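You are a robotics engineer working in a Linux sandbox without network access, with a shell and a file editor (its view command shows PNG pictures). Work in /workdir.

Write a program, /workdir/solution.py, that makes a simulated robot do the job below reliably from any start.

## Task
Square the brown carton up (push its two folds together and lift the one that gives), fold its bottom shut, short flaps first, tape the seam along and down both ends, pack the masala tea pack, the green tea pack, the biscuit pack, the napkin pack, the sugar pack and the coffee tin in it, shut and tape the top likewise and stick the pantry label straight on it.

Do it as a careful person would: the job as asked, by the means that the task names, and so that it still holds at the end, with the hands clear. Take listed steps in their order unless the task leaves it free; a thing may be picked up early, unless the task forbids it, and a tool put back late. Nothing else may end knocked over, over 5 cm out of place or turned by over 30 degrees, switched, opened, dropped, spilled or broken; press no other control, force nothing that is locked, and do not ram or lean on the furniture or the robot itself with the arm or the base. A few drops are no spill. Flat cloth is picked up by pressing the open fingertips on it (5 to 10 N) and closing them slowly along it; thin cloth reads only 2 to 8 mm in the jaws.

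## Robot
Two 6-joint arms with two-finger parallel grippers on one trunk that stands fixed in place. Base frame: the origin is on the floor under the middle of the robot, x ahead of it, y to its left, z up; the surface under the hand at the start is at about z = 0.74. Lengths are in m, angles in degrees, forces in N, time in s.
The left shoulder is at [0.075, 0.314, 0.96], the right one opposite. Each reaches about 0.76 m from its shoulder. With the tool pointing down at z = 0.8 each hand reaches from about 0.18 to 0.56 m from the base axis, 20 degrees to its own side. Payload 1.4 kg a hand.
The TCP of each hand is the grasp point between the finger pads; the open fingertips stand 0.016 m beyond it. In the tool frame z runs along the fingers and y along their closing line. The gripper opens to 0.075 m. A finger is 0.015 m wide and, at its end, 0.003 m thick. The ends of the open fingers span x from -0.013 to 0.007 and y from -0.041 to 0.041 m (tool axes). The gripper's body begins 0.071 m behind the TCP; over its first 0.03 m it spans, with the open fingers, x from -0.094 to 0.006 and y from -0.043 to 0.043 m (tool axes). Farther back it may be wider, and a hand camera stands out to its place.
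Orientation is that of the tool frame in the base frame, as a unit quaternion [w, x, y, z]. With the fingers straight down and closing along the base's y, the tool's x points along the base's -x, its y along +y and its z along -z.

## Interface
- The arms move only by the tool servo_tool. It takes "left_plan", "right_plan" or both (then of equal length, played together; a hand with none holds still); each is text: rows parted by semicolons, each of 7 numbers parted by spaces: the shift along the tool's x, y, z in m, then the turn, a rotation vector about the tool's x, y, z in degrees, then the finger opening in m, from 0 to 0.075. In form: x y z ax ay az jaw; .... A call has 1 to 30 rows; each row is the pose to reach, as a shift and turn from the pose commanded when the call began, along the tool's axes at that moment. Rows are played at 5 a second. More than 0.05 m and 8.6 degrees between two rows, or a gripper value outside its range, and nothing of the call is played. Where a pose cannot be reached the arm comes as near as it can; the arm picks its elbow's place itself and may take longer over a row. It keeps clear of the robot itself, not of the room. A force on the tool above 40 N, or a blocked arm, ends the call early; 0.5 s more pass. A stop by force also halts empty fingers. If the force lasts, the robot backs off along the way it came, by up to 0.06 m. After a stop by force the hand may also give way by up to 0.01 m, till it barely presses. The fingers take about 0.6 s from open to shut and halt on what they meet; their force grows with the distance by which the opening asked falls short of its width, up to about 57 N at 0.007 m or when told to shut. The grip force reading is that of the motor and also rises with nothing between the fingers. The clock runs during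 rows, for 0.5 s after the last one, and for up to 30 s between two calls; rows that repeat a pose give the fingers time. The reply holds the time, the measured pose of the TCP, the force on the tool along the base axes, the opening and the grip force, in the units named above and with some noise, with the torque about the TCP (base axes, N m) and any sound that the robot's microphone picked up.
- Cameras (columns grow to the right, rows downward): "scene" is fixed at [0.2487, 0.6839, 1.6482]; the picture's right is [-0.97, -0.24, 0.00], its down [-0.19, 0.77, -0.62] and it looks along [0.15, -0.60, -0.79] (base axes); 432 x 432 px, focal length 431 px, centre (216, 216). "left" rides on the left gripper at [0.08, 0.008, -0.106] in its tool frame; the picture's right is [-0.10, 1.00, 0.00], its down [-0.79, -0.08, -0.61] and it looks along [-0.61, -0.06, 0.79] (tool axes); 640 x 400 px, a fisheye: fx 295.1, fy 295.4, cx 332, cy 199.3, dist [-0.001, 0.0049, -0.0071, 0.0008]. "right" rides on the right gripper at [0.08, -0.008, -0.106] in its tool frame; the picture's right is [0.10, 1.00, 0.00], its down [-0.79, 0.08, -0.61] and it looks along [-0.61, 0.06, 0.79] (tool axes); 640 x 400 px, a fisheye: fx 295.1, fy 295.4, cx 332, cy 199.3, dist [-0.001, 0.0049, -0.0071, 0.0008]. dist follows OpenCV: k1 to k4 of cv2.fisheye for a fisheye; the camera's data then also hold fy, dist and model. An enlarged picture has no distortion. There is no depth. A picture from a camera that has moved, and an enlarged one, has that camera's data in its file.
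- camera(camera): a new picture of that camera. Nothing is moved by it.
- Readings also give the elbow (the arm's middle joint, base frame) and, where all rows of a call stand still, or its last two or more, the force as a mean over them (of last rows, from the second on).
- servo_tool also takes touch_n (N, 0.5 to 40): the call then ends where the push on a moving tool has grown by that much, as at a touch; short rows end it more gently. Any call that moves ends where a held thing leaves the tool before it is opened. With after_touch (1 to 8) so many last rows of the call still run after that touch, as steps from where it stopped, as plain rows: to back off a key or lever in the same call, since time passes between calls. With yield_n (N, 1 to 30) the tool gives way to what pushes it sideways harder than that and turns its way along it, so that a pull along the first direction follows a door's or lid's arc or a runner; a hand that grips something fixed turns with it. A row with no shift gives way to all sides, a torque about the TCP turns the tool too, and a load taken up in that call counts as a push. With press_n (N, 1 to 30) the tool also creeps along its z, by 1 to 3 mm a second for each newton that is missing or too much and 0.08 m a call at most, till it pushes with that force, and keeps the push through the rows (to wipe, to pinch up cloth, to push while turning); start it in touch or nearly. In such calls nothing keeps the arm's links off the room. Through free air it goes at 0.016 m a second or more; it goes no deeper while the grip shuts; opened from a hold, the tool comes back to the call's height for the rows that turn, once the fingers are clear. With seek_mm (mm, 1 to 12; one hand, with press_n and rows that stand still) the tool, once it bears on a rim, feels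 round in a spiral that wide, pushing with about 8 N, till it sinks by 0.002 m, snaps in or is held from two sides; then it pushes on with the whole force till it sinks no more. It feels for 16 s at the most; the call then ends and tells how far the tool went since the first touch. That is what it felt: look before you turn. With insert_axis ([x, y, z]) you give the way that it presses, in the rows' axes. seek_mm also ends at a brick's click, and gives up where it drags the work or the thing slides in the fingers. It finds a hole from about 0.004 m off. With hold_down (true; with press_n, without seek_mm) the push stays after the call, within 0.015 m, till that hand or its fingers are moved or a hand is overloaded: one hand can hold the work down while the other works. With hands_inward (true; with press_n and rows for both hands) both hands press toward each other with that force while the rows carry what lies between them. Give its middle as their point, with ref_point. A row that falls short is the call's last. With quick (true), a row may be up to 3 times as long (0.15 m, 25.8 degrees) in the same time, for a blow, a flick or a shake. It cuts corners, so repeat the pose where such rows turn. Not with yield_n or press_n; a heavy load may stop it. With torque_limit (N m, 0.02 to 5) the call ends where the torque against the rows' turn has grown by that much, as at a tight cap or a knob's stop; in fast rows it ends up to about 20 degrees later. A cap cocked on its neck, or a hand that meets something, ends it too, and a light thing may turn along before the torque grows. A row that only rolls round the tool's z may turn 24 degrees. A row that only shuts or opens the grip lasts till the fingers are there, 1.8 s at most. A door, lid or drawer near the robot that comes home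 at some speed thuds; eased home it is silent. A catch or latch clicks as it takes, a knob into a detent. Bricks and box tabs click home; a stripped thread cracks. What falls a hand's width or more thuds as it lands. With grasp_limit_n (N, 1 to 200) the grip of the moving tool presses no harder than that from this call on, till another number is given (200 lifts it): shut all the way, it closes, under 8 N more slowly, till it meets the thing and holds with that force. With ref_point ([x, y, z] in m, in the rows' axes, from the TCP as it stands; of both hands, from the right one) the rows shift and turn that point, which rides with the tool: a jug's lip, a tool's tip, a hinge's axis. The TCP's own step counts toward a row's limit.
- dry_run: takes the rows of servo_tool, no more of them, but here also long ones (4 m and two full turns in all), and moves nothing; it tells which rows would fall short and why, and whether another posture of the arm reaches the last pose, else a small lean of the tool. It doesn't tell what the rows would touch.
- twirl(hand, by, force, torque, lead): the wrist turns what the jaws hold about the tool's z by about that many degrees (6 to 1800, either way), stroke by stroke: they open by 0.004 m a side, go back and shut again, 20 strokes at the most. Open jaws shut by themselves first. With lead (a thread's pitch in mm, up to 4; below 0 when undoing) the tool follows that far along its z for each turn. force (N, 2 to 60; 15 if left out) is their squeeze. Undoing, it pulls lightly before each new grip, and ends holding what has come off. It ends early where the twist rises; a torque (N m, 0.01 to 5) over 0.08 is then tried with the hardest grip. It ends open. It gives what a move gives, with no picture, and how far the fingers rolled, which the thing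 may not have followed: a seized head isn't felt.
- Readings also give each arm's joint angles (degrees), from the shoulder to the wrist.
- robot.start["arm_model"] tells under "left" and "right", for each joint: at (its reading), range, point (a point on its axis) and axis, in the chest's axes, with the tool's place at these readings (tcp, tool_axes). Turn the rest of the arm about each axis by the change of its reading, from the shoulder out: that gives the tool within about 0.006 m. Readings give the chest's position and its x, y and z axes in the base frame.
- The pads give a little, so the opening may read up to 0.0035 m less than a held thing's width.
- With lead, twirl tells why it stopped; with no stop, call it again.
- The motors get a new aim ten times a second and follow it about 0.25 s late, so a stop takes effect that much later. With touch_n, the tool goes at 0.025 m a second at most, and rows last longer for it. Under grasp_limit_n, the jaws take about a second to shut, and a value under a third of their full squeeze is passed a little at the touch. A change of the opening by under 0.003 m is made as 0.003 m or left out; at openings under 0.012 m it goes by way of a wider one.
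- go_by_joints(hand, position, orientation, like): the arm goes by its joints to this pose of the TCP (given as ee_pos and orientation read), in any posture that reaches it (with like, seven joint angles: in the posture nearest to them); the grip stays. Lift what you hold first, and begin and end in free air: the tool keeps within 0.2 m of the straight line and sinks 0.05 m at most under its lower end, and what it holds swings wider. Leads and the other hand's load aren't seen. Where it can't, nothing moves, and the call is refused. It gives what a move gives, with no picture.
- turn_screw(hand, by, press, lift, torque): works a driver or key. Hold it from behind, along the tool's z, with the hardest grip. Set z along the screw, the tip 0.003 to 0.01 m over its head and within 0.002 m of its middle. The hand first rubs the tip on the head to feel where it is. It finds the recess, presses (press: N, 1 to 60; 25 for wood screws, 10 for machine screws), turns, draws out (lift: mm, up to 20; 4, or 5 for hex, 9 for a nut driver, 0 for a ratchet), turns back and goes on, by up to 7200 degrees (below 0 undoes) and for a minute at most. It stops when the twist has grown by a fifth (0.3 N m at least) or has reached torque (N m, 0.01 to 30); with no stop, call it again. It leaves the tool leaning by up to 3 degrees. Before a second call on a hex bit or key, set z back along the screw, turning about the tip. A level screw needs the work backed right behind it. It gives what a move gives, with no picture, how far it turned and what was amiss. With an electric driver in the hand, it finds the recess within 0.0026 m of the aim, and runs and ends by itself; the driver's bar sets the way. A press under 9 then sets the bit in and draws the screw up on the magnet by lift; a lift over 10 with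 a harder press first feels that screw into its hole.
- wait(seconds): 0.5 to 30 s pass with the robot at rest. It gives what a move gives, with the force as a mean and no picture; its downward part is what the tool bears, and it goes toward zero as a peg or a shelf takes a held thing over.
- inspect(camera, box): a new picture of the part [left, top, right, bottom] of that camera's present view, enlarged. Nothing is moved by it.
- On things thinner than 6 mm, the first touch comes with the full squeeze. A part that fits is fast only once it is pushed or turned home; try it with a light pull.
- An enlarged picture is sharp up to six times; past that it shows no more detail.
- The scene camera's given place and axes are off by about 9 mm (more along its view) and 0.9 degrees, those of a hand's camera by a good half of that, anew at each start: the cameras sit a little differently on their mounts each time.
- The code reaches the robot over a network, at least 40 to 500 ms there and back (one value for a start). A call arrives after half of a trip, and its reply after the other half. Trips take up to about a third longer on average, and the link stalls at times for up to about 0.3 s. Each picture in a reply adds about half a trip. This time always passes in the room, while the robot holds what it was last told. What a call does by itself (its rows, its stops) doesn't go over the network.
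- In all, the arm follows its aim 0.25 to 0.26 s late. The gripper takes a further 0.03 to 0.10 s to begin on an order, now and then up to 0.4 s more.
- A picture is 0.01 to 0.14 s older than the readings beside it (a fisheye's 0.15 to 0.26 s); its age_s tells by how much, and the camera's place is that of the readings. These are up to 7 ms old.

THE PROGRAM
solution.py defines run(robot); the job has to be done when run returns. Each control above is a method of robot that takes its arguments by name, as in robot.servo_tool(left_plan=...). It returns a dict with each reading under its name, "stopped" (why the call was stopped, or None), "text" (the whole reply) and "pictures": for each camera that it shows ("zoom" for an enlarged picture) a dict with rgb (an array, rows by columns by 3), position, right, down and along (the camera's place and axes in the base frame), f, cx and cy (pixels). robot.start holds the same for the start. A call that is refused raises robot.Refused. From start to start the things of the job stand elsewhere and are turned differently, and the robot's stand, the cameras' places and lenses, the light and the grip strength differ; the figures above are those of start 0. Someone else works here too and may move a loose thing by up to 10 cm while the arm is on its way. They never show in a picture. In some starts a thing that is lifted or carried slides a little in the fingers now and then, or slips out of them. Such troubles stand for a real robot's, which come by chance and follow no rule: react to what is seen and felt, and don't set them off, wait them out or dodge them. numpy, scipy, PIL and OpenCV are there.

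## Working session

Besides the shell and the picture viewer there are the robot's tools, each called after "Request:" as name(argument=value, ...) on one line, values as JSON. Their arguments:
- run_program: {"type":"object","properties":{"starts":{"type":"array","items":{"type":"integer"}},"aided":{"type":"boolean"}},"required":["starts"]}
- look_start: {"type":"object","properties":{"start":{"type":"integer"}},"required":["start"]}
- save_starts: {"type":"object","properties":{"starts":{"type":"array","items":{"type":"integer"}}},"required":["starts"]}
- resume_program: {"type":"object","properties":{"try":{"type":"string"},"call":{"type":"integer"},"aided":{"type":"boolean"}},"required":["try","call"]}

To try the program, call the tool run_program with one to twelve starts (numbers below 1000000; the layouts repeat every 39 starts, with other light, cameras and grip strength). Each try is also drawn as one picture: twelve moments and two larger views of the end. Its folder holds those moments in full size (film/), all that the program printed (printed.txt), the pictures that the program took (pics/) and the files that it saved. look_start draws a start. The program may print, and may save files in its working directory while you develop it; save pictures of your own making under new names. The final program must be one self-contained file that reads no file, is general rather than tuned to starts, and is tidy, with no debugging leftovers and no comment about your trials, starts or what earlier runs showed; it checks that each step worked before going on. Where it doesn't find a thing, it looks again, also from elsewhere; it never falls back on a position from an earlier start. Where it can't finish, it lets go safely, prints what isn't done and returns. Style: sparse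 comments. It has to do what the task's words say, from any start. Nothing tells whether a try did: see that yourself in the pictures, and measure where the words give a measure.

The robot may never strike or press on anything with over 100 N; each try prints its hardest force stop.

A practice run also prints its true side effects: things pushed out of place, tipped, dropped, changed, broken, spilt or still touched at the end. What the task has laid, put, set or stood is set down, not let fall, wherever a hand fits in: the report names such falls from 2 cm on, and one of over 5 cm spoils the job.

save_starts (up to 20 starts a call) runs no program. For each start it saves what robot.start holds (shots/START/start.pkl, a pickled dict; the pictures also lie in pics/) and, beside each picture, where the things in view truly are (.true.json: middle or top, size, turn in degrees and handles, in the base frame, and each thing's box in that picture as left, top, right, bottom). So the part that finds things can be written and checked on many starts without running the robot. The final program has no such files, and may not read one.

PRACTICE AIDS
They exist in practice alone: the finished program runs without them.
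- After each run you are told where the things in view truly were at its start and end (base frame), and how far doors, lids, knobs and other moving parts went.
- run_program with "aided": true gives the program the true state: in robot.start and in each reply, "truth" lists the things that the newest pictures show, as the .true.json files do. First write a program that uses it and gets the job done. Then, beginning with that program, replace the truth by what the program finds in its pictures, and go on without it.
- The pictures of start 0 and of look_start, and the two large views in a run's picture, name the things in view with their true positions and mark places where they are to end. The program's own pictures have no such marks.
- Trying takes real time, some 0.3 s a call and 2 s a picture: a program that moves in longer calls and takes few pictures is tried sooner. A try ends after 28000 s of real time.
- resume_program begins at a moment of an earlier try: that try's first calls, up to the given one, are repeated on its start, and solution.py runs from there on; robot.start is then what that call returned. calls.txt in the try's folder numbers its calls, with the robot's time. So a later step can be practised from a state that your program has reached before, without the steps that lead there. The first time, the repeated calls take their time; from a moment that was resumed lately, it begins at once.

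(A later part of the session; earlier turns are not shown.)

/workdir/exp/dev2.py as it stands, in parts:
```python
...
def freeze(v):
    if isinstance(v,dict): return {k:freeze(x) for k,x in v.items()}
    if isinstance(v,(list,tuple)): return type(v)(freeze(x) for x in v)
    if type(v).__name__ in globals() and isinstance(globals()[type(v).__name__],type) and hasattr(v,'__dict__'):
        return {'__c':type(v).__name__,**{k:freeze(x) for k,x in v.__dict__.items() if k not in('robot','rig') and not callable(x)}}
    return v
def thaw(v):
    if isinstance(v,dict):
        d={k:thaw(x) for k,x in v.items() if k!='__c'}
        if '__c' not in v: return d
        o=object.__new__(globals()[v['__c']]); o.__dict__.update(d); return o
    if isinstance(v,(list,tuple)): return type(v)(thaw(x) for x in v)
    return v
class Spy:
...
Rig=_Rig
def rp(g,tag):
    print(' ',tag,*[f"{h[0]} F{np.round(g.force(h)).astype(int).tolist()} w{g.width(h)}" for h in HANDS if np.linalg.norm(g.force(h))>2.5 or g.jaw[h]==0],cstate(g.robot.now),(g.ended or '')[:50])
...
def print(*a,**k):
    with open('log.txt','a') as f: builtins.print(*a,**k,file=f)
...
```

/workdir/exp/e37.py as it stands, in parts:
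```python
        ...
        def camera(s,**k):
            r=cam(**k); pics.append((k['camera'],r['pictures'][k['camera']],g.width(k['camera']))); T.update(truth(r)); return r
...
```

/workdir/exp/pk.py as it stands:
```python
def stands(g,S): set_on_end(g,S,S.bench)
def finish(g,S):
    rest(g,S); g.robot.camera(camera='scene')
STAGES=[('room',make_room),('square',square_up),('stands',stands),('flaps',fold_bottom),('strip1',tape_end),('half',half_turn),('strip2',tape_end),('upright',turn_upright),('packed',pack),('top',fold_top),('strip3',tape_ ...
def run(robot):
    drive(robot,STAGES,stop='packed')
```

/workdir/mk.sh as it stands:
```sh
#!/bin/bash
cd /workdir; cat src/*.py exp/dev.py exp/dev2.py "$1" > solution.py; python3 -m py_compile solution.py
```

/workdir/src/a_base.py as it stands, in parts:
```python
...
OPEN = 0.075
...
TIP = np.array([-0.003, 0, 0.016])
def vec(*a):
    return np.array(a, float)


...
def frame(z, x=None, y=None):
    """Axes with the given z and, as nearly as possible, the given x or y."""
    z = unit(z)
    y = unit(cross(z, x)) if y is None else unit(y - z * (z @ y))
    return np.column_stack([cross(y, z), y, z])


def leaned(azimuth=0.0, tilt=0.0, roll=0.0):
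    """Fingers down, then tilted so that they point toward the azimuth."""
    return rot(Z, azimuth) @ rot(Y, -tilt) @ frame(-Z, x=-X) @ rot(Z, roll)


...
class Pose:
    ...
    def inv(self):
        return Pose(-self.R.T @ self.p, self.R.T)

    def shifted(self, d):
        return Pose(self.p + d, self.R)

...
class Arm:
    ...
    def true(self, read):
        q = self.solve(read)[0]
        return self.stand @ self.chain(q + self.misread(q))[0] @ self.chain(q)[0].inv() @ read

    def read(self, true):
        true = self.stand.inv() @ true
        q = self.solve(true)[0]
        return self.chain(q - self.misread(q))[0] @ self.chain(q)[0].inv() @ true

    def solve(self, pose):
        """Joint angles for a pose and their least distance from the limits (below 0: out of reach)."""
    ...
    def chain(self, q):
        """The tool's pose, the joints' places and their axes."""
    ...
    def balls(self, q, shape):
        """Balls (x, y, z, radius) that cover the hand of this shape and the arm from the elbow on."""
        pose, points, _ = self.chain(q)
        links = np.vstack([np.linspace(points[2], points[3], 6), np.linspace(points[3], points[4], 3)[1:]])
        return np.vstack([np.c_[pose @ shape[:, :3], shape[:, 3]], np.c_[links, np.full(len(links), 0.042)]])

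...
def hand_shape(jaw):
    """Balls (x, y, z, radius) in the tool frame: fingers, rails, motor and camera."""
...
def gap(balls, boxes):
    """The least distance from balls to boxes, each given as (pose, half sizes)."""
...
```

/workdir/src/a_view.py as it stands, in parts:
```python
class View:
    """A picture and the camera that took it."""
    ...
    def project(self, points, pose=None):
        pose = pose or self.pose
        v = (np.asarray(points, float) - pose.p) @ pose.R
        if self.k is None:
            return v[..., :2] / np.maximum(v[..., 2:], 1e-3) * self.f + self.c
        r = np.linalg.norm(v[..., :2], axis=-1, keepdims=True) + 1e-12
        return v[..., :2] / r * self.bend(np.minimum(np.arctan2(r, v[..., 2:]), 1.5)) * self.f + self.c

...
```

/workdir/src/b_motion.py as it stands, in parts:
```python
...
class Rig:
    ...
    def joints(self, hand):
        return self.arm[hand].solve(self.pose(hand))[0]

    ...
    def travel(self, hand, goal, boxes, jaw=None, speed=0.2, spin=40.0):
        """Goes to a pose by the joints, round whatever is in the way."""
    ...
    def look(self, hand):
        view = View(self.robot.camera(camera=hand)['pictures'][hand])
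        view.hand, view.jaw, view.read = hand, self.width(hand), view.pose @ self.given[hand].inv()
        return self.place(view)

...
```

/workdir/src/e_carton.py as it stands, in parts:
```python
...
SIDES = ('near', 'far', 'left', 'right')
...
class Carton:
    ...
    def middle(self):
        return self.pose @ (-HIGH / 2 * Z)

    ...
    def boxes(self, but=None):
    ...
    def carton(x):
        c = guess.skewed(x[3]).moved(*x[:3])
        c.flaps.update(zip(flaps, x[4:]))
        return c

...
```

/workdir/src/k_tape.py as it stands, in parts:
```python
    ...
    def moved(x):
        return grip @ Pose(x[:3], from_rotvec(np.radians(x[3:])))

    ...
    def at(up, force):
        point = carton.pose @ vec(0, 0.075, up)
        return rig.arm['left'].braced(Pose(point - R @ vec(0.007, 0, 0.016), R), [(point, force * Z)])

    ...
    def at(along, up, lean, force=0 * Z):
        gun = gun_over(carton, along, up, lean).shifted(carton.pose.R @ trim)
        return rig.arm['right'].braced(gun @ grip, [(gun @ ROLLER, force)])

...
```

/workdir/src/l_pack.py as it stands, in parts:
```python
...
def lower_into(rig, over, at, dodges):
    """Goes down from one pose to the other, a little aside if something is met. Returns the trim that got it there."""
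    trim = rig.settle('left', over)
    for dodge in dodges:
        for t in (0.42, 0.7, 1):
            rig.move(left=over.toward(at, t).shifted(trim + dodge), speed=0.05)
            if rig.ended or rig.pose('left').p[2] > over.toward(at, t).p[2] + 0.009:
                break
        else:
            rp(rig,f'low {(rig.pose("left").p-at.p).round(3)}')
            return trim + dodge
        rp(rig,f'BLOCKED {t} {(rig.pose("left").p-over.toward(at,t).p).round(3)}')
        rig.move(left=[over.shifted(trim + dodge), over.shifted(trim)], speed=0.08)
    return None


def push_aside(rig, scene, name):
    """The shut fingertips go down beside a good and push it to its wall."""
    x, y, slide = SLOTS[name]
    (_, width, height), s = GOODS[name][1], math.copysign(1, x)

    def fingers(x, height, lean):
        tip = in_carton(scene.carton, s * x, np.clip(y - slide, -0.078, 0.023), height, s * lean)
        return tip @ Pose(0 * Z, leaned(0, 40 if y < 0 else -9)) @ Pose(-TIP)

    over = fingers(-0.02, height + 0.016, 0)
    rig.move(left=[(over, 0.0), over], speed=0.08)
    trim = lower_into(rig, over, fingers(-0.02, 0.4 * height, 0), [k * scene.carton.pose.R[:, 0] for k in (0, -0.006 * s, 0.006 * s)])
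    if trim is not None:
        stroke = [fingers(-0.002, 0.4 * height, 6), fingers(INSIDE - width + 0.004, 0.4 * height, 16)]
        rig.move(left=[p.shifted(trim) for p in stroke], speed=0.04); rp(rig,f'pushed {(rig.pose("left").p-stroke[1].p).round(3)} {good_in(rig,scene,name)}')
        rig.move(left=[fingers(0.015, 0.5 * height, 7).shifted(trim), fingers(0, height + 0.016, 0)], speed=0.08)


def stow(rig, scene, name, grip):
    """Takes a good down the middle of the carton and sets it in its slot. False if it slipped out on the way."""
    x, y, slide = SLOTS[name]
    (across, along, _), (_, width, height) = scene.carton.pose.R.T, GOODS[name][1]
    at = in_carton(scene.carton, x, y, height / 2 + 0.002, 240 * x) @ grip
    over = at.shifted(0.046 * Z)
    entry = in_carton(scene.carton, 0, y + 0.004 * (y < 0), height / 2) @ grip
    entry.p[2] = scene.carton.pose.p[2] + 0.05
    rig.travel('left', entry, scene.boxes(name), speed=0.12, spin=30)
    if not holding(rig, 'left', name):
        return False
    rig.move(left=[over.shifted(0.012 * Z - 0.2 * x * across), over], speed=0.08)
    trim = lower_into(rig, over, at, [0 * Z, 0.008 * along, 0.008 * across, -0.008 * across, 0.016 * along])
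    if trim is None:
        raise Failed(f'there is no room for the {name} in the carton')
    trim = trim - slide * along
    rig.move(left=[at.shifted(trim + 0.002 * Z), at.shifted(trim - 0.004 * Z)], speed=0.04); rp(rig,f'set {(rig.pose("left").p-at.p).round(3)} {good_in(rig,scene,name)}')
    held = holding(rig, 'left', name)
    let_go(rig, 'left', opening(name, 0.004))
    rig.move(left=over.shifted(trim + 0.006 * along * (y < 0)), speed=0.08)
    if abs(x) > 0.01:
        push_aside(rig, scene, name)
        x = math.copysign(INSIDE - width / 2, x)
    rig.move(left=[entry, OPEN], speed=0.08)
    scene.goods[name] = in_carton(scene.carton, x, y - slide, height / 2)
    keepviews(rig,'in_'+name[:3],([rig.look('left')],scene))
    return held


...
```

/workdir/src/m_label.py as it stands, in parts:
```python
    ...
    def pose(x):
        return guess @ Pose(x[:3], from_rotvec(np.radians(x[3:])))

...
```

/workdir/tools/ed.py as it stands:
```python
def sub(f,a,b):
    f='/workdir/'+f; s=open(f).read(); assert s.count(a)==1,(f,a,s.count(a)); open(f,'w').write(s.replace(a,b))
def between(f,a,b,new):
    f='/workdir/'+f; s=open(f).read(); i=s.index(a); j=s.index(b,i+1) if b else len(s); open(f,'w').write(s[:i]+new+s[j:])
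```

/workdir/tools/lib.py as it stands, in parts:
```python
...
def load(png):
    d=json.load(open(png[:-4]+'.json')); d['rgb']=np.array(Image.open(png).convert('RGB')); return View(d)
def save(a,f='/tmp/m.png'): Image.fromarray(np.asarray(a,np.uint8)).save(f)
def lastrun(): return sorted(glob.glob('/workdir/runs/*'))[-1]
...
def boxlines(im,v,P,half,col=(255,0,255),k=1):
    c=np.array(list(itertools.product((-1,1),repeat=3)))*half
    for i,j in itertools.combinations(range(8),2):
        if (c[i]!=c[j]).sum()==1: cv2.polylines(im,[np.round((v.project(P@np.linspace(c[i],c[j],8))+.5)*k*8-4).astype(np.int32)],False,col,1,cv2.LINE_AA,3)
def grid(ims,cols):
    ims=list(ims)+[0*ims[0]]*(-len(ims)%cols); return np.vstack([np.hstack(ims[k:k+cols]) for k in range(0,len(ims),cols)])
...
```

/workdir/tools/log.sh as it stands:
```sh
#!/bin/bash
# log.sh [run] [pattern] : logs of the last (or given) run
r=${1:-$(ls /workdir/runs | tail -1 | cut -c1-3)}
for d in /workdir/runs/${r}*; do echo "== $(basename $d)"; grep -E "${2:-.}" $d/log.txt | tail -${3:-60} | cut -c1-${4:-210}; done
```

```bash
cd /workdir; tools/log.sh 097 . 60 200 | sed 's/ rv .*//'
```

```text
== 097_start18
resume (np.float64(0.00020000000000000573), '095_start18', 'upright')
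t1092 c493 see_good mas True err [-7, -4] -0.0 
t1100 c498 pick mas left (-20, 0.0, 0) True w 0.0451 inhand [-11, 0, 11] believed [-3, 0, 13] 
t1109 c504 put mas True [0.25, 0.22, 0.76] err [-4, -6] -1.0 
t1117 c507 see_good mas True err [-5, -5] -1.1 
t1125 c511 pick mas left (30, -0.022, 0) True w 0.0451 inhand [-19, 5, 25] believed [-23, 0, 27] 
  low [ 0.003 -0.001  0.002] l F[-2, 2, 0] w0.0451 M [0.34, -0.004, 0.794]
  set [ 0.001 -0.01  -0.001] in[28, -78] h1 yaw1 tilt5 l F[-2, 3, 2] w0.0451 M [0.34, -0.003, 0.792]
  low [ 0.001 -0.002  0.004] l F[0, 0, 0] w0.0003 M [0.34, -0.003, 0.792]
  pushed [-0.006 -0.002  0.001] in[60, -79] h-1 yaw-8 tilt0 l F[-4, 4, 0] w0.0003 M [0.347, -0.005, 0.792]
t1156 c531 stow mas True mas in[60, -78] h-1 yaw-8 tilt0 
t1164 c535 see_carton q0.91 at [0.341, -0.005, 0.792] yaw -0.4 err [-6, 0, 0] -1.1 skew 0.0/-0.4 [0, 0, 0, 0] lb=90 rb=90 
t1171 c538 see_good gre True err [-1, -5] 0.1 
t1180 c543 pick gre left (30, -0.022, 0) True w 0.0451 inhand [-26, 2, 26] believed [-23, 0, 24] 
  low [-0.001 -0.001  0.001] l F[0, 0, 0] w0.0451 M [0.347, -0.006, 0.792]
  set [-0.002 -0.012 -0.001] in[-20, -79] h1 yaw0 tilt5 l F[-3, 3, 3] w0.0451 M [0.347, -0.006, 0.792]
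  low [-0.     0.     0.002] l F[-1, 0, 1] w0.0 M [0.347, -0.006, 0.792]
  pushed [ 0.008  0.002 -0.001] in[-55, -79] h-1 yaw11 tilt0 l F[-2, 2, 2] w0.0 M [0.344, -0.006, 0.792]
t1209 c561 stow gre True mas in[54, -80] h-1 yaw-10 tilt0 | gre in[-55, -79] h-1 yaw11 tilt0 
t1218 c565 see_carton q0.91 at [0.339, -0.003, 0.792] yaw -0.9 err [-5, 3, 0] -0.9 skew 0.0/-0.4 [0, 0, 0, 0] lb=90 rb=90 
t1224 c568 see_good bis True err [-3, -6] 0.1 
t1231 c573 pick bis left (0, 0.0, 0) True w 0.0385 inhand [-11, -1, 8] believed [-5, 0, 8] 
t1239 c578 put bis True [0.45, 0.24, 0.755] err [-6, -5] -1.0 
t1246 c580 see_good bis True err [-2, -12] 4.0 
t1254 c585 pick bis left (30, -0.022, 0) True w 0.0388 inhand [-15, 5, 15] believed [-26, 0, 21] 
  low [ 0.002 -0.002  0.003] l F[0, 0, 0] w0.0388 M [0.344, -0.006, 0.793]
  set [ 0.    -0.011 -0.002] in[3, -71] h-1 yaw-0 tilt0 l F[0, 2, 0] w0.0388 M [0.344, -0.006, 0.793]
t1274 c597 stow bis True mas in[56, -79] h-1 yaw-9 tilt0 | gre in[-54, -80] h-1 yaw12 tilt0 | bis in[4, -71] h-1 yaw-0 tilt0 
t1282 c601 see_carton q0.90 at [0.339, -0.003, 0.792] yaw -0.9 err [-5, 3, 1] -0.8 skew 0.0/-0.4 [0, 0, 0, 0] bb=90 rb=90 
t1289 c604 see_good nap True err [-2, 0] 1.2 
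t1298 c609 pick nap left (-10, 0.016, 0) True w 0.0437 inhand [15, -6, 16] believed [15, 0, 15] 
  low [ 0.002 -0.001  0.003] l F[0, 0, 2] w0.0437 M [0.344, -0.006, 0.791]
  set [ 0.004 -0.01  -0.   ] in[24, 44] h2 yaw1 tilt6 l F[-1, 4, 1] w0.0437 M [0.35, -0.012, 0.791]
  low [ 0.001 -0.002  0.004] l F[-1, 0, 1] w0.0 M [0.351, -0.012, 0.791]
  pushed [-0.003 -0.001  0.001] in[58, 47] h-1 yaw6 tilt0 l F[2, -3, 0] w0.0 M [0.351, -0.012, 0.791]
t1332 c628 stow nap True mas in[55, -81] h-1 yaw-11 tilt0 | gre in[-55, -78] h-1 yaw10 tilt0 | bis in[3, -71] h-1 yaw-1 tilt0 | nap in[57, 47] h-1 yaw5 tilt0 
t1340 c632 see_carton q0.85 at [0.346, -0.014, 0.792] yaw -1.8 err [-5, -2, 1] -0.3 skew 0.0/-0.4 [0, 0, 0, 0] rb=90 
t1349 c635 see_good sug True err [-3, -4] -0.8 
t1358 c640 pick sug left (-9, 0, 0) True w 0.0413 inhand [-5, -6, 10] believed [-1, 0, 10] 
  low [ 0.001 -0.002  0.001] l F[3, -4, -1] w0.0413 M [0.351, -0.013, 0.792]
  set [ 0.001 -0.004 -0.001] in[-20, 24] h1 yaw2 tilt4 l F[-1, 3, 1] w0.0413 M [0.353, -0.016, 0.792]
  BLOCKED 0.7 [ 0.007 -0.007  0.013] l F[2, -1, 2] w0.0 M [0.353, -0.017, 0.792]
  BLOCKED 0.7 [ 0.011 -0.006  0.014] l F[-3, 1, 2] w0.0 M [0.362, -0.012, 0.792]
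  BLOCKED 0.7 [ 0.008 -0.009  0.011] l F[3, -2, 3] w0.0 M [0.364, -0.013, 0.792]
t1394 c662 stow sug True mas in[47, -85] h-1 yaw-15 tilt0 | gre in[-61, -73] h-1 yaw5 tilt0 | bis in[-3, -71] h-1 yaw-6 tilt0 | nap in[61, 44] h-1 yaw-0 tilt0 | sug in[-19, 26] h-2 yaw-2 tilt4 
t1402 c666 see_carton q0.91 at [0.359, -0.014, 0.792] yaw -7.7 err [-5, -1, 1] -0.5 skew 0.0/-0.4 [0, 0, 0, 0] rb=90 
t1408 c669 see_good cof True err [-6, -3] -0.0 
t1416 c674 pick cof left (-9, 0, 0) True w 0.0479 inhand [-11, 3, 13] believed [-4, 0, 13] 
  BLOCKED 0.7 [ 0.001 -0.004  0.014] l F[2, -2, 6] w0.0479 M [0.364, -0.013, 0.792]
  BLOCKED 0.7 [-0.001  0.005  0.011] l F[2, -6, 6] w0.0479 M [0.364, -0.013, 0.792]
  BLOCKED 0.7 [ 0.006 -0.003  0.011] l F[0, 0, 4] w0.0479 M [0.364, -0.013, 0.792]
  BLOCKED 0.7 [-0.007  0.     0.011] l F[3, -4, 6] w0.0479 M [0.364, -0.013, 0.792]
  BLOCKED 0.7 [0.001 0.013 0.012] l F[2, -5, 8] w0.0479 M [0.364, -0.013, 0.792]
[('pack', 'if stow(rig, scene, name, grip):'), ('w', 'r=f(*a,**k); s=say(r,*a,**k)'), ('stow', "raise Failed(f'there is no room for the {name} in the carton")] Failed('there is no room for the coffee 
```

```bash
cd /workdir; python3 - <<'E'
exec(open('tools/ed.py').read())
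s=open('src/l_pack.py').read()
s=s.replace("0.4 * height","low").replace("fingers(0.015, 0.5 * height, 7)","fingers(0.015, low + 0.003, 7)")
s=s.replace("""    over = fingers(-0.02, height + 0.016, 0)""","""    over, low = fingers(-0.02, height + 0.016, 0), height - 0.015""")
s=s.replace("np.clip(y - slide, -0.078, 0.023)","np.clip(y - slide, -0.084, 0.023)").replace("40 if y < 0","41 if y < 0").replace("low, 16)]","low, 19)]")
s=s.replace("[at.shifted(trim + 0.002 * Z), at.shifted(trim - 0.004 * Z)]","[at.shifted(trim + 0.003 * Z), at.shifted(trim - 0.001 * Z)]")
s=s.replace("""        rp(rig,f'BLOCKED""","""        snap(rig); rp(rig,f'BLOCKED""")
open('src/l_pack.py','w').write(s)
E
cat >> exp/dev2.py <<'E'
def snap(g,hand='left',r=70):
    g.look(hand); v=View(g.robot.camera(camera='scene')['pictures']['scene']); c=v.project((g.pose(hand).p+.08*Z)[None])[0]
    g.robot.inspect(camera='scene',box=[int(c[0]-r),int(c[1]-r),int(c[0]+r),int(c[1]+r)])
E
./mk.sh exp/pk.py; ls runs/097_start18/pics | tail -30 | grep png | tr '\n' ' '; python3 - <<'E'
exec(open('/workdir/tools/lib.py').read())
ims=[]
for n in ('gre','bis','nap','sug'):
    (v,S),T,grey,now=thaw(pickle.load(open(f'/workdir/runs/097_start18/views_in_{n}.pkl','rb')))
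    ims.append(v[0].rgb[:,60:600])
save(grid(ims,2))
E
```

```text
624_right.png 627_left.png 639_left.png 657_left.png 660_left.png 661_right.png 664_left.png 688_left.png 692_left.png 693_right.png 696_left.png 723_left.png 726_left.png 727_right.png 731_left.png 
```

View /tmp/m.png

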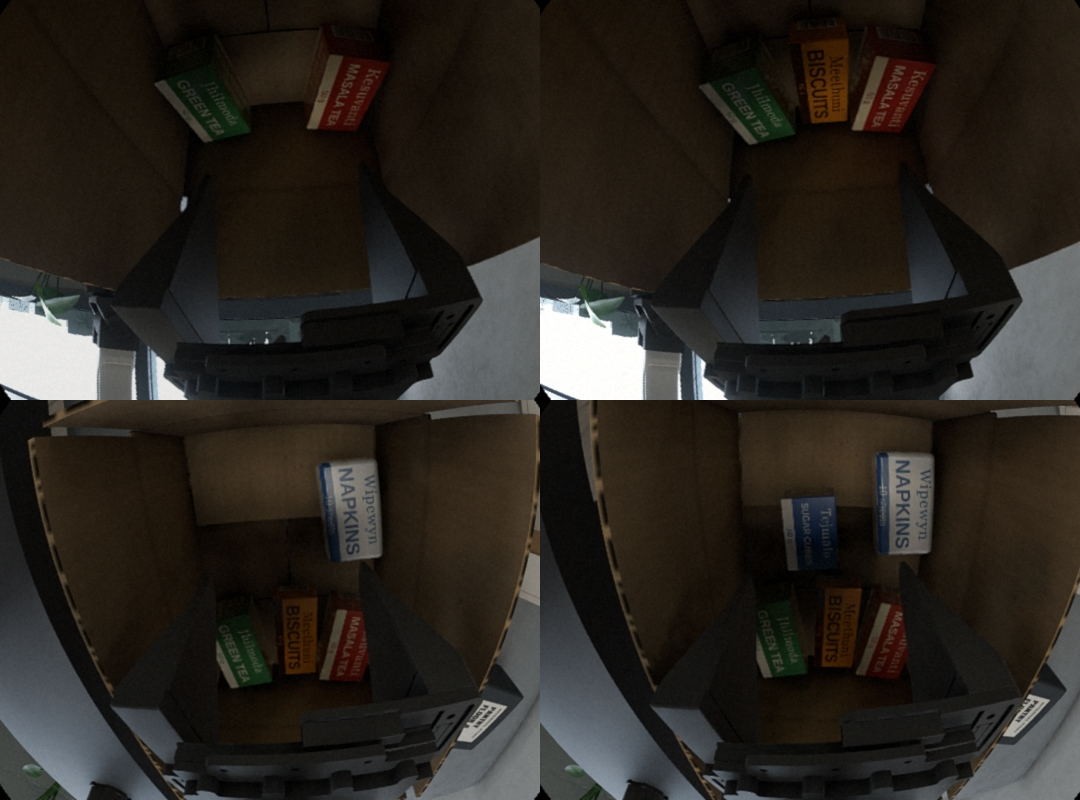

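Request:
resume_program(try="095_start18", call=490, aided=true)

```text
start 18: the program ran to its end; ended at 1445 s after 226 calls; force stops 0; side effects: st coffee is still touched; picture: runs/098_start18/film.png
truly, at the start (base frame, m): brown carton middle [0.341, -0.059, 0.742], turned -81.0 degrees; masala tea pack middle [0.209, 0.14, 0.76], turned 151.0 degrees; brown carton inside top [0.297, -0.065, 0.828], turned -81.0 degrees; green tea pack middle [0.517, 0.365, 0.76], turned 35.0 degrees; biscuit pack middle [0.452, 0.156, 0.755], turned -87.0 degrees; napkin pack middle [0.355, 0.223, 0.753], turned -99.0 degrees; sugar pack middle [0.528, 0.186, 0.757], turned 99.0 degrees; coffee tin middle [0.407, 0.392, 0.76], turned -115.0 degrees; pantry label middle [0.567, -0.218, 0.815], turned -118.0 degrees; brown carton left wall middle [0.335, -0.019, 0.749], turned to 2.0 degrees (shut 90.0, open 0.0); brown carton front bottom flap middle [0.249, -0.073, 0.742], turned to 0.0 degrees (shut 90.0, open 0.0); brown carton left bottom flap middle [0.246, -0.033, 0.749], turned to 0.0 degrees (shut 90.0, open 0.0); brown carton back wall middle [0.367, -0.226, 0.752], turned to 178.0 degrees (shut 90.0, open 0.0); brown carton front top flap middle [0.434, -0.044, 0.742], turned to 0.0 degrees (shut 90.0, open 0.0); brown carton back bottom flap middle [0.274, -0.241, 0.752], turned to 0.0 degrees (shut 90.0, open 0.0); brown carton left top flap middle [0.424, -0.005, 0.749], turned to 0.0 degrees (shut 90.0, open 0.0)
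truly, at the end (base frame, m): brown carton middle [0.273, -0.006, 0.792], turned 83.0 degrees; masala tea pack middle [0.409, -0.105, 0.767], turned -99.0 degrees; green tea pack middle [0.294, -0.089, 0.767], turned -88.0 degrees; biscuit pack middle [0.355, -0.084, 0.762], turned -97.0 degrees; napkin pack middle [0.418, 0.022, 0.76], turned -91.0 degrees; sugar pack middle [0.337, 0.01, 0.763], turned -93.0 degrees; coffee tin middle [0.364, 0.008, 0.824], turned 126.0 degrees; pantry label middle [0.567, -0.218, 0.815], turned -118.0 degrees; brown carton back wall middle [0.445, -0.027, 0.792], turned to 89.6 degrees (shut 90.0, open 0.0); brown carton back bottom flap middle [0.402, -0.022, 0.742], turned to 90.0 degrees (shut 90.0, open 0.0); brown carton right bottom flap middle [0.368, 0.066, 0.745], turned to 89.7 degrees (shut 90.0, open 0.0); brown carton back top flap middle [0.444, -0.027, 0.886], turned to 0.7 degrees (shut 90.0, open 0.0); brown carton front bottom flap middle [0.315, -0.011, 0.742], turned to 90.0 degrees (shut 90.0, open 0.0); brown carton front top flap middle [0.273, -0.006, 0.886], turned to 1.1 degrees (shut 90.0, open 0.0); brown carton right wall middle [0.374, 0.109, 0.792], turned to 90.4 degrees (shut 90.0, open 0.0); brown carton right top flap middle [0.373, 0.109, 0.882], turned to 0.0 degrees (shut 90.0, open 0.0)
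truly, parts that move: brown carton left wall turns from 90 (shut) to 0 (open) degrees: 2 at the start, 2 to 90.4 on the way, 90.4 at the end; brown carton front bottom flap turns from 90 (shut) to 0 (open) degrees: 0 at the start, 0 to 90.2 on the way, 90 at the end; brown carton left bottom flap turns from 90 (shut) to 0 (open) degrees: 0 at the start, 0 to 90 on the way, 89.8 at the end; brown carton back wall turns from 90 (shut) to 0 (open) degrees: 178 at the start, 89.6 to 178 on the way, 89.6 at the end; brown carton front top flap turns from 90 (shut) to 0 (open) degrees: 0 at the start, 0 to 1.1 on the way, 1.1 at the end; brown carton back bottom flap turns from 90 (shut) to 0 (open) degrees: 0 at the start, 0 to 90.1 on the way, 90 at the end; brown carton left top flap turns from 90 (shut) to 0 (open) degrees: 0 at the start, -5.7 to 0.8 on the way, -1.4 at the end; brown carton right top flap turns from 90 (shut) to 0 (open) degrees: 0 at the start, 0 to 0 on the way, 0 at the end
FAILED packed Failed('there is no room for the coffee tin in the carton')
```

```bash
cd /workdir; tools/log.sh 098 "low|set|pushed|BLOCK|stow|Fail" 60 200 | sed 's/ rv .*//'; ls runs/098_start18/pics | grep zoom.png | tr '\n' ' '
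```

```text
== 098_start18
  low [ 0.002 -0.001  0.001] l F[0, 0, 0] w0.0451 M [0.34, -0.004, 0.794]
  set [ 0.003 -0.011 -0.001] in[30, -79] h1 yaw1 tilt5 l F[-2, 3, 1] w0.0451 M [0.34, -0.003, 0.792]
  low [ 0.001 -0.002  0.005] l F[-1, 1, 2] w0.0003 M [0.34, -0.003, 0.792]
  pushed [-0.005 -0.003  0.004] in[63, -80] h-1 yaw-1 tilt0 l F[-2, 1, 2] w0.0003 M [0.345, -0.004, 0.792]
t1155 c529 stow mas True mas in[63, -80] h-1 yaw-1 tilt0 
  low [-0.    -0.001  0.001] l F[0, 2, 0] w0.0451 M [0.345, -0.004, 0.792]
  set [-0.001 -0.012 -0.   ] in[-19, -77] h1 yaw-0 tilt5 l F[-1, 1, 0] w0.0451 M [0.345, -0.004, 0.792]
  low [-0.     0.     0.002] l F[1, 0, 0] w0.0003 M [0.345, -0.004, 0.792]
  pushed [0.007 0.001 0.002] in[-56, -79] h-1 yaw10 tilt0 l F[4, -1, -1] w0.0003 M [0.342, -0.005, 0.792]
t1210 c560 stow gre True mas in[60, -81] h-1 yaw-2 tilt0 | gre in[-56, -79] h-1 yaw10 tilt0 
  low [ 0.002 -0.002  0.002] l F[-1, 1, 0] w0.0385 M [0.343, -0.004, 0.793]
  set [ 0.001 -0.01  -0.001] in[5, -67] h1 yaw-0 tilt1 l F[-3, 3, 0] w0.0385 M [0.343, -0.004, 0.793]
t1270 c596 stow bis True mas in[61, -81] h-1 yaw-2 tilt0 | gre in[-55, -79] h-1 yaw9 tilt0 | bis in[5, -67] h-1 yaw-0 tilt0 
  low [ 0.001 -0.002  0.005] l F[-1, 0, 1] w0.0444 M [0.343, -0.005, 0.791]
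  set [ 0.002 -0.011  0.003] in[22, 41] h5 yaw1 tilt6 l F[-4, 5, 0] w0.0444 M [0.35, -0.011, 0.791]
  low [-0.    -0.001  0.002] l F[-1, 0, 0] w0.0 M [0.35, -0.011, 0.791]
  pushed [-0.003  0.001 -0.004] in[58, 42] h-1 yaw4 tilt0 l F[-1, 2, 0] w0.0 M [0.35, -0.011, 0.791]
t1329 c627 stow nap True mas in[58, -84] h-1 yaw-5 tilt0 | gre in[-58, -78] h-1 yaw7 tilt0 | bis in[3, -69] h-1 yaw-2 tilt0 | nap in[56, 43] h-1 yaw4 tilt0 
  low [ 0.001 -0.002  0.003] l F[1, 0, 0] w0.0413 M [0.351, -0.011, 0.792]
  set [ 0.    -0.004 -0.001] in[-22, 24] h1 yaw0 tilt4 l F[-1, 3, 0] w0.0413 M [0.356, -0.016, 0.792]
  BLOCKED 0.7 [ 0.004 -0.006  0.011] l F[-3, 4, 2] w0.0 M [0.356, -0.016, 0.794]
  BLOCKED 0.7 [ 0.01  -0.006  0.013] l F[-3, 4, 1] w0.0 M [0.356, -0.016, 0.794]
  BLOCKED 1 [ 0.008 -0.011  0.016] l F[1, -1, 3] w0.0 M [0.359, -0.017, 0.794]
t1393 c671 stow sug True mas in[54, -86] h-1 yaw-7 tilt0 | gre in[-62, -75] h-1 yaw4 tilt0 | bis in[-1, -67] h-1 yaw-5 tilt0 | nap in[58, 41] h-1 yaw1 tilt0 | sug in[-23, 25] h-2 yaw-1 tilt4 
  BLOCKED 0.7 [ 0.002 -0.001  0.014] l F[1, -2, 6] w0.0479 M [0.359, -0.017, 0.793]
  BLOCKED 0.7 [0.001 0.006 0.013] l F[2, -6, 8] w0.0479 M [0.359, -0.017, 0.793]
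  BLOCKED 0.7 [ 0.007 -0.001  0.012] l F[0, -1, 5] w0.0479 M [0.359, -0.017, 0.793]
  BLOCKED 0.7 [-0.006  0.003  0.011] l F[4, -5, 6] w0.0479 M [0.359, -0.017, 0.793]
  BLOCKED 0.7 [0.002 0.016 0.011] l F[2, -3, 7] w0.0479 M [0.359, -0.017, 0.793]
[('pack', 'if stow(rig, scene, name, grip):'), ('w', 'r=f(*a,**k); s=say(r,*a,**k)'), ('stow', "raise Failed(f'there is no room for the {name} in the carton")] Failed('there is no room for the coffee 
716_zoom.png 722_zoom.png 729_zoom.png 752_zoom.png 758_zoom.png 764_zoom.png 770_zoom.png 776_zoom.png 
```

```bash
cd /workdir; python3 - <<'E'
from PIL import Image
import glob
p='runs/098_start18/pics/'
a=Image.open(p+'722_zoom.png').convert('RGB').resize((500,500)); b=Image.open(sorted(f for f in glob.glob(p+'7[12]*_left.png') if f[-12:-9]<'722')[-1]).convert('RGB').point(lambda v:min(255,int(255*(v/255)**.6)))
m=Image.new('RGB',(1140,500)); m.paste(a,(0,0)); m.paste(b,(500,0)); m.save('/tmp/m.png')
E
```

```text
(no output)
```

View /tmp/m.png

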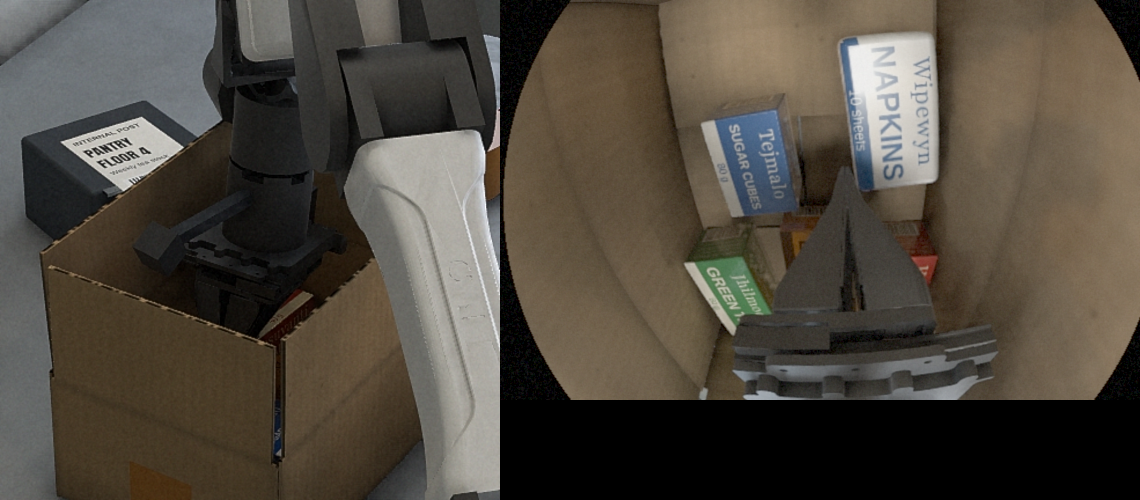

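```bash
cd /workdir; python3 - <<'E'
exec(open('/workdir/tools/lib.py').read())
p='runs/098_start18/pics/'
(v,S),T,grey,now=thaw(pickle.load(open(f'/workdir/runs/098_start18/views_in_sug.pkl','rb')))
c,n,(g,S0_)=thaw(pickle.load(open('runs/095_start18/mark_upright.pkl','rb')))
l=load(sorted(f for f in glob.glob(p+'7[12]*_left.png') if f[-12:-9]<'722')[-1])
pose=g.arm['left'].true(l.pose@g.given['left'].inv()); q=g.arm['left'].solve(pose)[0]
print(pose,q, g.arm['left'].chain(q)[1])
C=S.carton.moved(.356+.005-.005-S.carton.middle()[0],-.016-S.carton.middle()[1],0); print(S.carton.pose,C.pose)
b=g.arm['left'].balls(q,hand_shape(0.))
for k,bx in enumerate(C.boxes()):
    d=[gap(x[None],[bx]) for x in b]; i=int(np.argmin(d)); print(SIDES[k//2],k%2,round(1000*d[i]),i,len(b),(pose.inv()@b[i,:3]).round(3))
z=load(p+'722_zoom.png'); im=z.rgb.copy()
for x in b[36:]:
    u=z.project(x[None,:3])[0]; r=np.linalg.norm(z.project((x[:3]+x[3]*z.pose.R[:,0])[None])[0]-u); cv2.circle(im,tuple(int(a) for a in u),int(r),(0,255,0),1)
for P,h in C.boxes(): boxlines(im,z,P,h)
save(im)
E
```

```text
[0.3765, -0.0034, 0.8052] x[0.04, 0.99, 0.13] z[0.03, 0.13, -0.99] [ 49.882  57.983  59.988  66.87   95.954 -42.109] [[ 0.06   0.3    0.96 ]
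 [ 0.073  0.285  0.96 ]
 [ 0.217  0.113  1.1  ]
 [ 0.375 -0.074  1.038]
 [ 0.371 -0.069  0.964]
 [ 0.371 -0.069  0.964]]
[0.3462, -0.0144, 0.843] x[1.0, -0.04, 0.0] z[0.0, 0.0, 1.0] [0.356, -0.016, 0.843] x[1.0, -0.04, 0.0] z[0.0, 0.0, 1.0]
near 0 58 36 63 [-0.085 -0.034 -0.075]
near 1 53 45 63 [-0.009 -0.034 -0.075]
far 0 25 38 63 [-0.085  0.034 -0.075]
far 1 16 38 63 [-0.085  0.034 -0.075]
left 0 80 54 63 [ 0.085 -0.    -0.12 ]
left 1 21 54 63 [ 0.085 -0.    -0.12 ]
right 0 32 35 63 [-0.1   -0.01  -0.053]
right 1 28 36 63 [-0.085 -0.034 -0.075]
```

View /tmp/m.png

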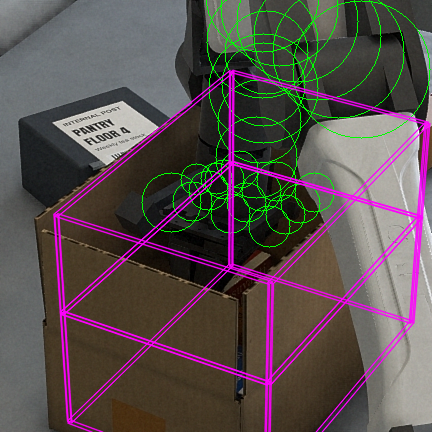

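```bash
cd /workdir; cat > exp/e47.py <<'E'
def run(robot):
    g=Rig(Spy(robot))
    g.travel('left',Pose([.42,.3,.86],leaned(0,0,0)),[],jaw=0.0)
    g.travel('right',Pose([.40,-.02,.95],frame(vec(0,1,0.55),x=Z)),[],jaw=OPEN)
    v=g.look('right'); g.robot.inspect(camera='right',box=[200,30,480,310])
    pickle.dump(freeze((g,v)),open('g.pkl','wb'))
E
./mk.sh exp/e47.py
```

```text
(no output)
```

Request:
run_program(starts=[0], aided=true)

```text
start 0: the program ran to its end; ended at 17 s after 6 calls; force stops 0; side effects: st carton left top is still touched; picture: runs/099_start0/film.png
truly, at the start (base frame, m): brown carton middle [0.363, -0.033, 0.742], turned -75.0 degrees; masala tea pack middle [0.302, 0.194, 0.76], turned -112.0 degrees; brown carton inside top [0.32, -0.045, 0.828], turned -75.0 degrees; green tea pack middle [0.532, 0.358, 0.76], turned -1.0 degrees; biscuit pack middle [0.609, 0.273, 0.755], turned -144.0 degrees; napkin pack middle [0.407, 0.367, 0.753], turned 167.0 degrees; sugar pack middle [0.639, 0.045, 0.757], turned -67.0 degrees; coffee tin middle [0.478, 0.175, 0.76], turned 41.0 degrees; pantry label middle [0.68, -0.28, 0.815], turned -96.0 degrees; brown carton left bottom flap middle [0.266, -0.018, 0.749], turned to 0.0 degrees (shut 90.0, open 0.0); brown carton front bottom flap middle [0.272, -0.058, 0.742], turned to 0.0 degrees (shut 90.0, open 0.0); brown carton left wall middle [0.353, 0.005, 0.749], turned to 2.0 degrees (shut 90.0, open 0.0); brown carton back bottom flap middle [0.316, -0.222, 0.752], turned to 0.0 degrees (shut 90.0, open 0.0); fuse carrier middle [0.343, 0.8, 0.765], turned 180.0 degrees; brown carton left top flap middle [0.439, 0.029, 0.749], turned to 0.0 degrees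 (shut 90.0, open 0.0); brown carton back wall middle [0.407, -0.198, 0.752], turned to 178.0 degrees (shut 90.0, open 0.0)
truly, at the end (base frame, m): brown carton middle [0.367, -0.034, 0.742], turned -76.0 degrees; masala tea pack middle [0.302, 0.194, 0.76], turned -112.0 degrees; brown carton inside top [0.324, -0.045, 0.828], turned -76.0 degrees; green tea pack middle [0.532, 0.358, 0.76], turned -1.0 degrees; biscuit pack middle [0.609, 0.273, 0.755], turned -144.0 degrees; napkin pack middle [0.407, 0.367, 0.753], turned 167.0 degrees; sugar pack middle [0.639, 0.045, 0.757], turned -67.0 degrees; coffee tin middle [0.478, 0.175, 0.76], turned 41.0 degrees; pantry label middle [0.68, -0.28, 0.815], turned -96.0 degrees; brown carton left top flap middle [0.444, 0.027, 0.748], turned to 0.3 degrees (shut 90.0, open 0.0); brown carton front top flap middle [0.458, -0.011, 0.742], turned to 0.0 degrees (shut 90.0, open 0.0); brown carton left wall middle [0.357, 0.005, 0.748], turned to 2.0 degrees (shut 90.0, open 0.0); brown carton back top flap middle [0.5, -0.175, 0.751], turned to 0.0 degrees (shut 90.0, open 0.0); brown carton left bottom flap middle [0.27, -0.018, 0.749], turned to 0.0 degrees (shut 90.0, open 0.0); brown carton front bottom flap middle [0.276, -0.057, 0.742], turned to 0.0 degrees (shut 90.0, open 0.0); brown carton back wall middle [0.409, -0.199, 0.751], turned to 178.0 degrees (shut 90.0, open 0.0)
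truly, parts that move: brown carton left bottom flap turns from 90 (shut) to 0 (open) degrees: 0 at the start, 0 to 0 on the way, 0 at the end; brown carton front bottom flap turns from 90 (shut) to 0 (open) degrees: 0 at the start, 0 to 0 on the way, 0 at the end; brown carton left wall turns from 90 (shut) to 0 (open) degrees: 2 at the start, 2 to 2 on the way, 2 at the end; brown carton back bottom flap turns from 90 (shut) to 0 (open) degrees: 0 at the start, 0 to 0 on the way, 0 at the end; brown carton left top flap turns from 90 (shut) to 0 (open) degrees: 0 at the start, 0 to 0.3 on the way, 0.3 at the end; brown carton back wall turns from 90 (shut) to 0 (open) degrees: 178 at the start, 178 to 178 on the way, 178 at the end; brown carton front top flap turns from 90 (shut) to 0 (open) degrees: 0 at the start, 0 to 0 on the way, 0 at the end; brown carton back top flap turns from 90 (shut) to 0 (open) degrees: 0 at the start, 0 to 0 on the way, 0 at the end
```

```bash
cd /workdir; python3 - <<'E'
exec(open('/workdir/tools/lib.py').read())
g,v=thaw(pickle.load(open(lastrun()+'/g.pkl','rb')))
q=g.joints('left'); P,pts,ax=g.arm['left'].chain(q); print(P,pts,g.pose('right'))
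im=cv2.resize(v.rgb,None,fx=2,fy=2,interpolation=cv2.INTER_CUBIC); im=(255*(im/255.)**.6).astype(np.uint8)
w=pts[4]
for dx in np.arange(-.1,.101,.02):
  for dz in np.arange(-.2,.121,.02):
    u=(v.project((w+vec(dx,0,dz))[None])[0]+.5)*2; cv2.circle(im,(int(u[0]),int(u[1])),4 if abs(dx)+abs(dz)<1e-6 else 2,(255,0,0) if abs(dx)<1e-6 or abs(dz)<1e-6 else (0,255,0),-1)
u=(v.project(w[None])[0]*2).astype(int); print(u)
save(im[max(0,u[1]-330):u[1]+450,max(0,u[0]-330):u[0]+330])
E
```

```text
[0.4203, 0.2998, 0.8615] x[-1.0, 0.0, -0.01] z[0.01, -0.01, -1.0] [[0.06  0.3   0.96 ]
 [0.08  0.3   0.96 ]
 [0.223 0.3   1.182]
 [0.462 0.301 1.102]
 [0.463 0.301 1.028]
 [0.463 0.301 1.028]] [0.5117, 0.0435, 0.8238] x[0.92, -0.15, 0.37] z[0.16, 0.99, -0.01]
[320 147]
```

View /tmp/m.png

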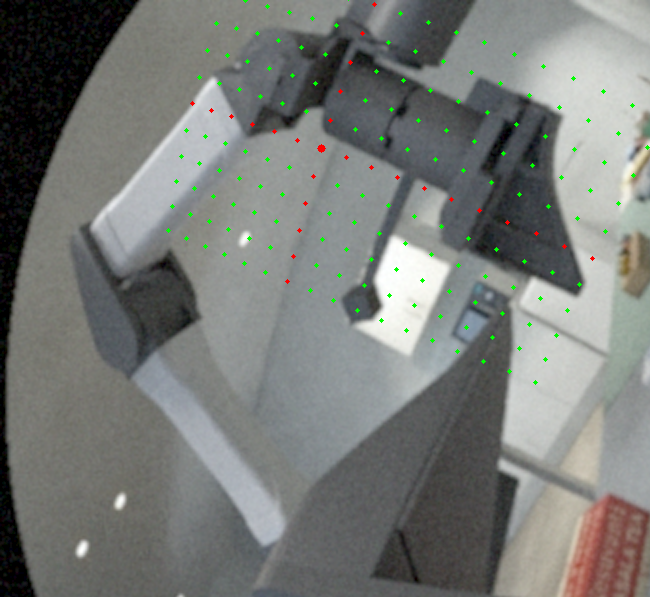

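```bash
cd /workdir; ls runs/099_start0/film runs/099_start0/pics | tr '\n' ' '; cat > exp/e47.py <<'E'
def run(robot):
    g=Rig(Spy(robot))
    g.travel('left',Pose([.36,.3,.86],leaned(0,0,0)),[],jaw=0.0)
    v=View(g.robot.camera(camera='scene')['pictures']['scene']); c=v.project(vec(.41,.3,.99)[None])[0]; r=80
    z=View(g.robot.inspect(camera='scene',box=[int(c[0]-r),int(c[1]-r),int(c[0]+r),int(c[1]+r)])['pictures']['zoom'])
    pickle.dump(freeze((g,z)),open('g.pkl','wb'))
E
./mk.sh exp/e47.py
```

```text
runs/099_start0/film: 00_0s.png 01_0s.png 02_9s.png 03_9s.png 04_9s.png 05_9s.png 06_15s.png 07_15s.png 08_15s.png 09_15s.png 10_17s.png 11_17s.png  runs/099_start0/pics: 000_left.json 000_left.png 000_right.json 000_right.png 000_scene.json 000_scene.png 007_right.json 007_right.png 008_zoom.json 008_zoom.png 
```

Request:
run_program(starts=[0], aided=true)

```text
start 0: the program ran to its end; ended at 4 s after 3 calls; force stops 0; side effects: none; picture: runs/100_start0/film.png
truly, at the start (base frame, m): brown carton middle [0.363, -0.033, 0.742], turned -75.0 degrees; masala tea pack middle [0.302, 0.194, 0.76], turned -112.0 degrees; brown carton inside top [0.32, -0.045, 0.828], turned -75.0 degrees; green tea pack middle [0.532, 0.358, 0.76], turned -1.0 degrees; biscuit pack middle [0.609, 0.273, 0.755], turned -144.0 degrees; napkin pack middle [0.407, 0.367, 0.753], turned 167.0 degrees; sugar pack middle [0.639, 0.045, 0.757], turned -67.0 degrees; coffee tin middle [0.478, 0.175, 0.76], turned 41.0 degrees; pantry label middle [0.68, -0.28, 0.815], turned -96.0 degrees; brown carton left bottom flap middle [0.266, -0.018, 0.749], turned to 0.0 degrees (shut 90.0, open 0.0); brown carton front bottom flap middle [0.272, -0.058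, 0.742], turned to 0.0 degrees (shut 90.0, open 0.0); brown carton left wall middle [0.353, 0.005, 0.749], turned to 2.0 degrees (shut 90.0, open 0.0); brown carton back bottom flap middle [0.316, -0.222, 0.752], turned to 0.0 degrees (shut 90.0, open 0.0); fuse carrier middle [0.343, 0.8, 0.765], turned 180.0 degrees; brown carton left top flap middle [0.439, 0.029, 0.749], turned to 0.0 degrees (shut 90.0, open 0.0); brown carton back wall middle [0.407, -0.198, 0.752], turned to 178.0 degrees (shut 90.0, open 0.0)
truly, at the end (base frame, m): brown carton middle [0.363, -0.033, 0.742], turned -75.0 degrees; masala tea pack middle [0.302, 0.194, 0.76], turned -112.0 degrees; brown carton inside top [0.32, -0.045, 0.828], turned -75.0 degrees; green tea pack middle [0.532, 0.358, 0.76], turned -1.0 degrees; biscuit pack middle [0.609, 0.273, 0.755], turned -144.0 degrees; napkin pack middle [0.407, 0.367, 0.753], turned 167.0 degrees; sugar pack middle [0.639, 0.045, 0.757], turned -67.0 degrees; coffee tin middle [0.478, 0.175, 0.76], turned 41.0 degrees; pantry label middle [0.68, -0.28, 0.815], turned -96.0 degrees; brown carton left bottom flap middle [0.266, -0.018, 0.749], turned to 0.0 degrees (shut 90.0, open 0.0); brown carton front bottom flap middle [0.272, -0.058, 0.742], turned to 0.0 degrees (shut 90.0, open 0.0); brown carton left wall middle [0.353, 0.005, 0.749], turned to 2.0 degrees (shut 90.0, open 0.0); brown carton back bottom flap middle [0.316, -0.222, 0.752], turned to 0.0 degrees (shut 90.0, open 0.0); brown carton left top flap middle [0.439, 0.029, 0.749], turned to 0.0 degrees (shut 90.0, open 0.0); brown carton back wall middle [0.407, -0.198, 0.752], turned to 178.0 degrees (shut 90.0, open 0.0); brown carton front top flap middle [0.454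, -0.009, 0.742], turned to 0.0 degrees (shut 90.0, open 0.0)
truly, parts that move: brown carton left bottom flap turns from 90 (shut) to 0 (open) degrees: 0 at the start, 0 to 0 on the way, 0 at the end; brown carton front bottom flap turns from 90 (shut) to 0 (open) degrees: 0 at the start, 0 to 0 on the way, 0 at the end; brown carton left wall turns from 90 (shut) to 0 (open) degrees: 2 at the start, 2 to 2 on the way, 2 at the end; brown carton back bottom flap turns from 90 (shut) to 0 (open) degrees: 0 at the start, 0 to 0 on the way, 0 at the end; brown carton left top flap turns from 90 (shut) to 0 (open) degrees: 0 at the start, 0 to 0 on the way, 0 at the end; brown carton back wall turns from 90 (shut) to 0 (open) degrees: 178 at the start, 178 to 178 on the way, 178 at the end; brown carton front top flap turns from 90 (shut) to 0 (open) degrees: 0 at the start, 0 to 0 on the way, 0 at the end
```

```bash
cd /workdir; python3 - <<'E'
exec(open('/workdir/tools/lib.py').read())
g,v=thaw(pickle.load(open(lastrun()+'/g.pkl','rb')))
q=g.joints('left'); P,pts,ax=g.arm['left'].chain(q); print(P,pts[3:5])
im=cv2.resize(v.rgb,None,fx=1.5,fy=1.5,interpolation=cv2.INTER_CUBIC); im=(255*(im/255.)**.6).astype(np.uint8)
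w=pts[4]
for dx in np.arange(-.1,.121,.02):
  for dz in np.arange(-.2,.121,.04):
    u=(v.project((w+vec(dx,0,dz))[None])[0]+.5)*1.5; cv2.circle(im,(int(u[0]),int(u[1])),4 if abs(dx)+abs(dz)<1e-6 else 2,(255,0,0) if abs(dx)<1e-6 or abs(dz)<1e-6 else (0,255,0),-1)
u=(v.project((P@TIP)[None])[0]+.5)*1.5; cv2.circle(im,(int(u[0]),int(u[1])),4,(255,255,0),-1)
save(im)
E
```

```text
[0.359, 0.3004, 0.8577] x[-1.0, 0.0, 0.0] z[-0.0, -0.0, -1.0] [[0.404 0.301 1.098]
 [0.404 0.301 1.024]]
```

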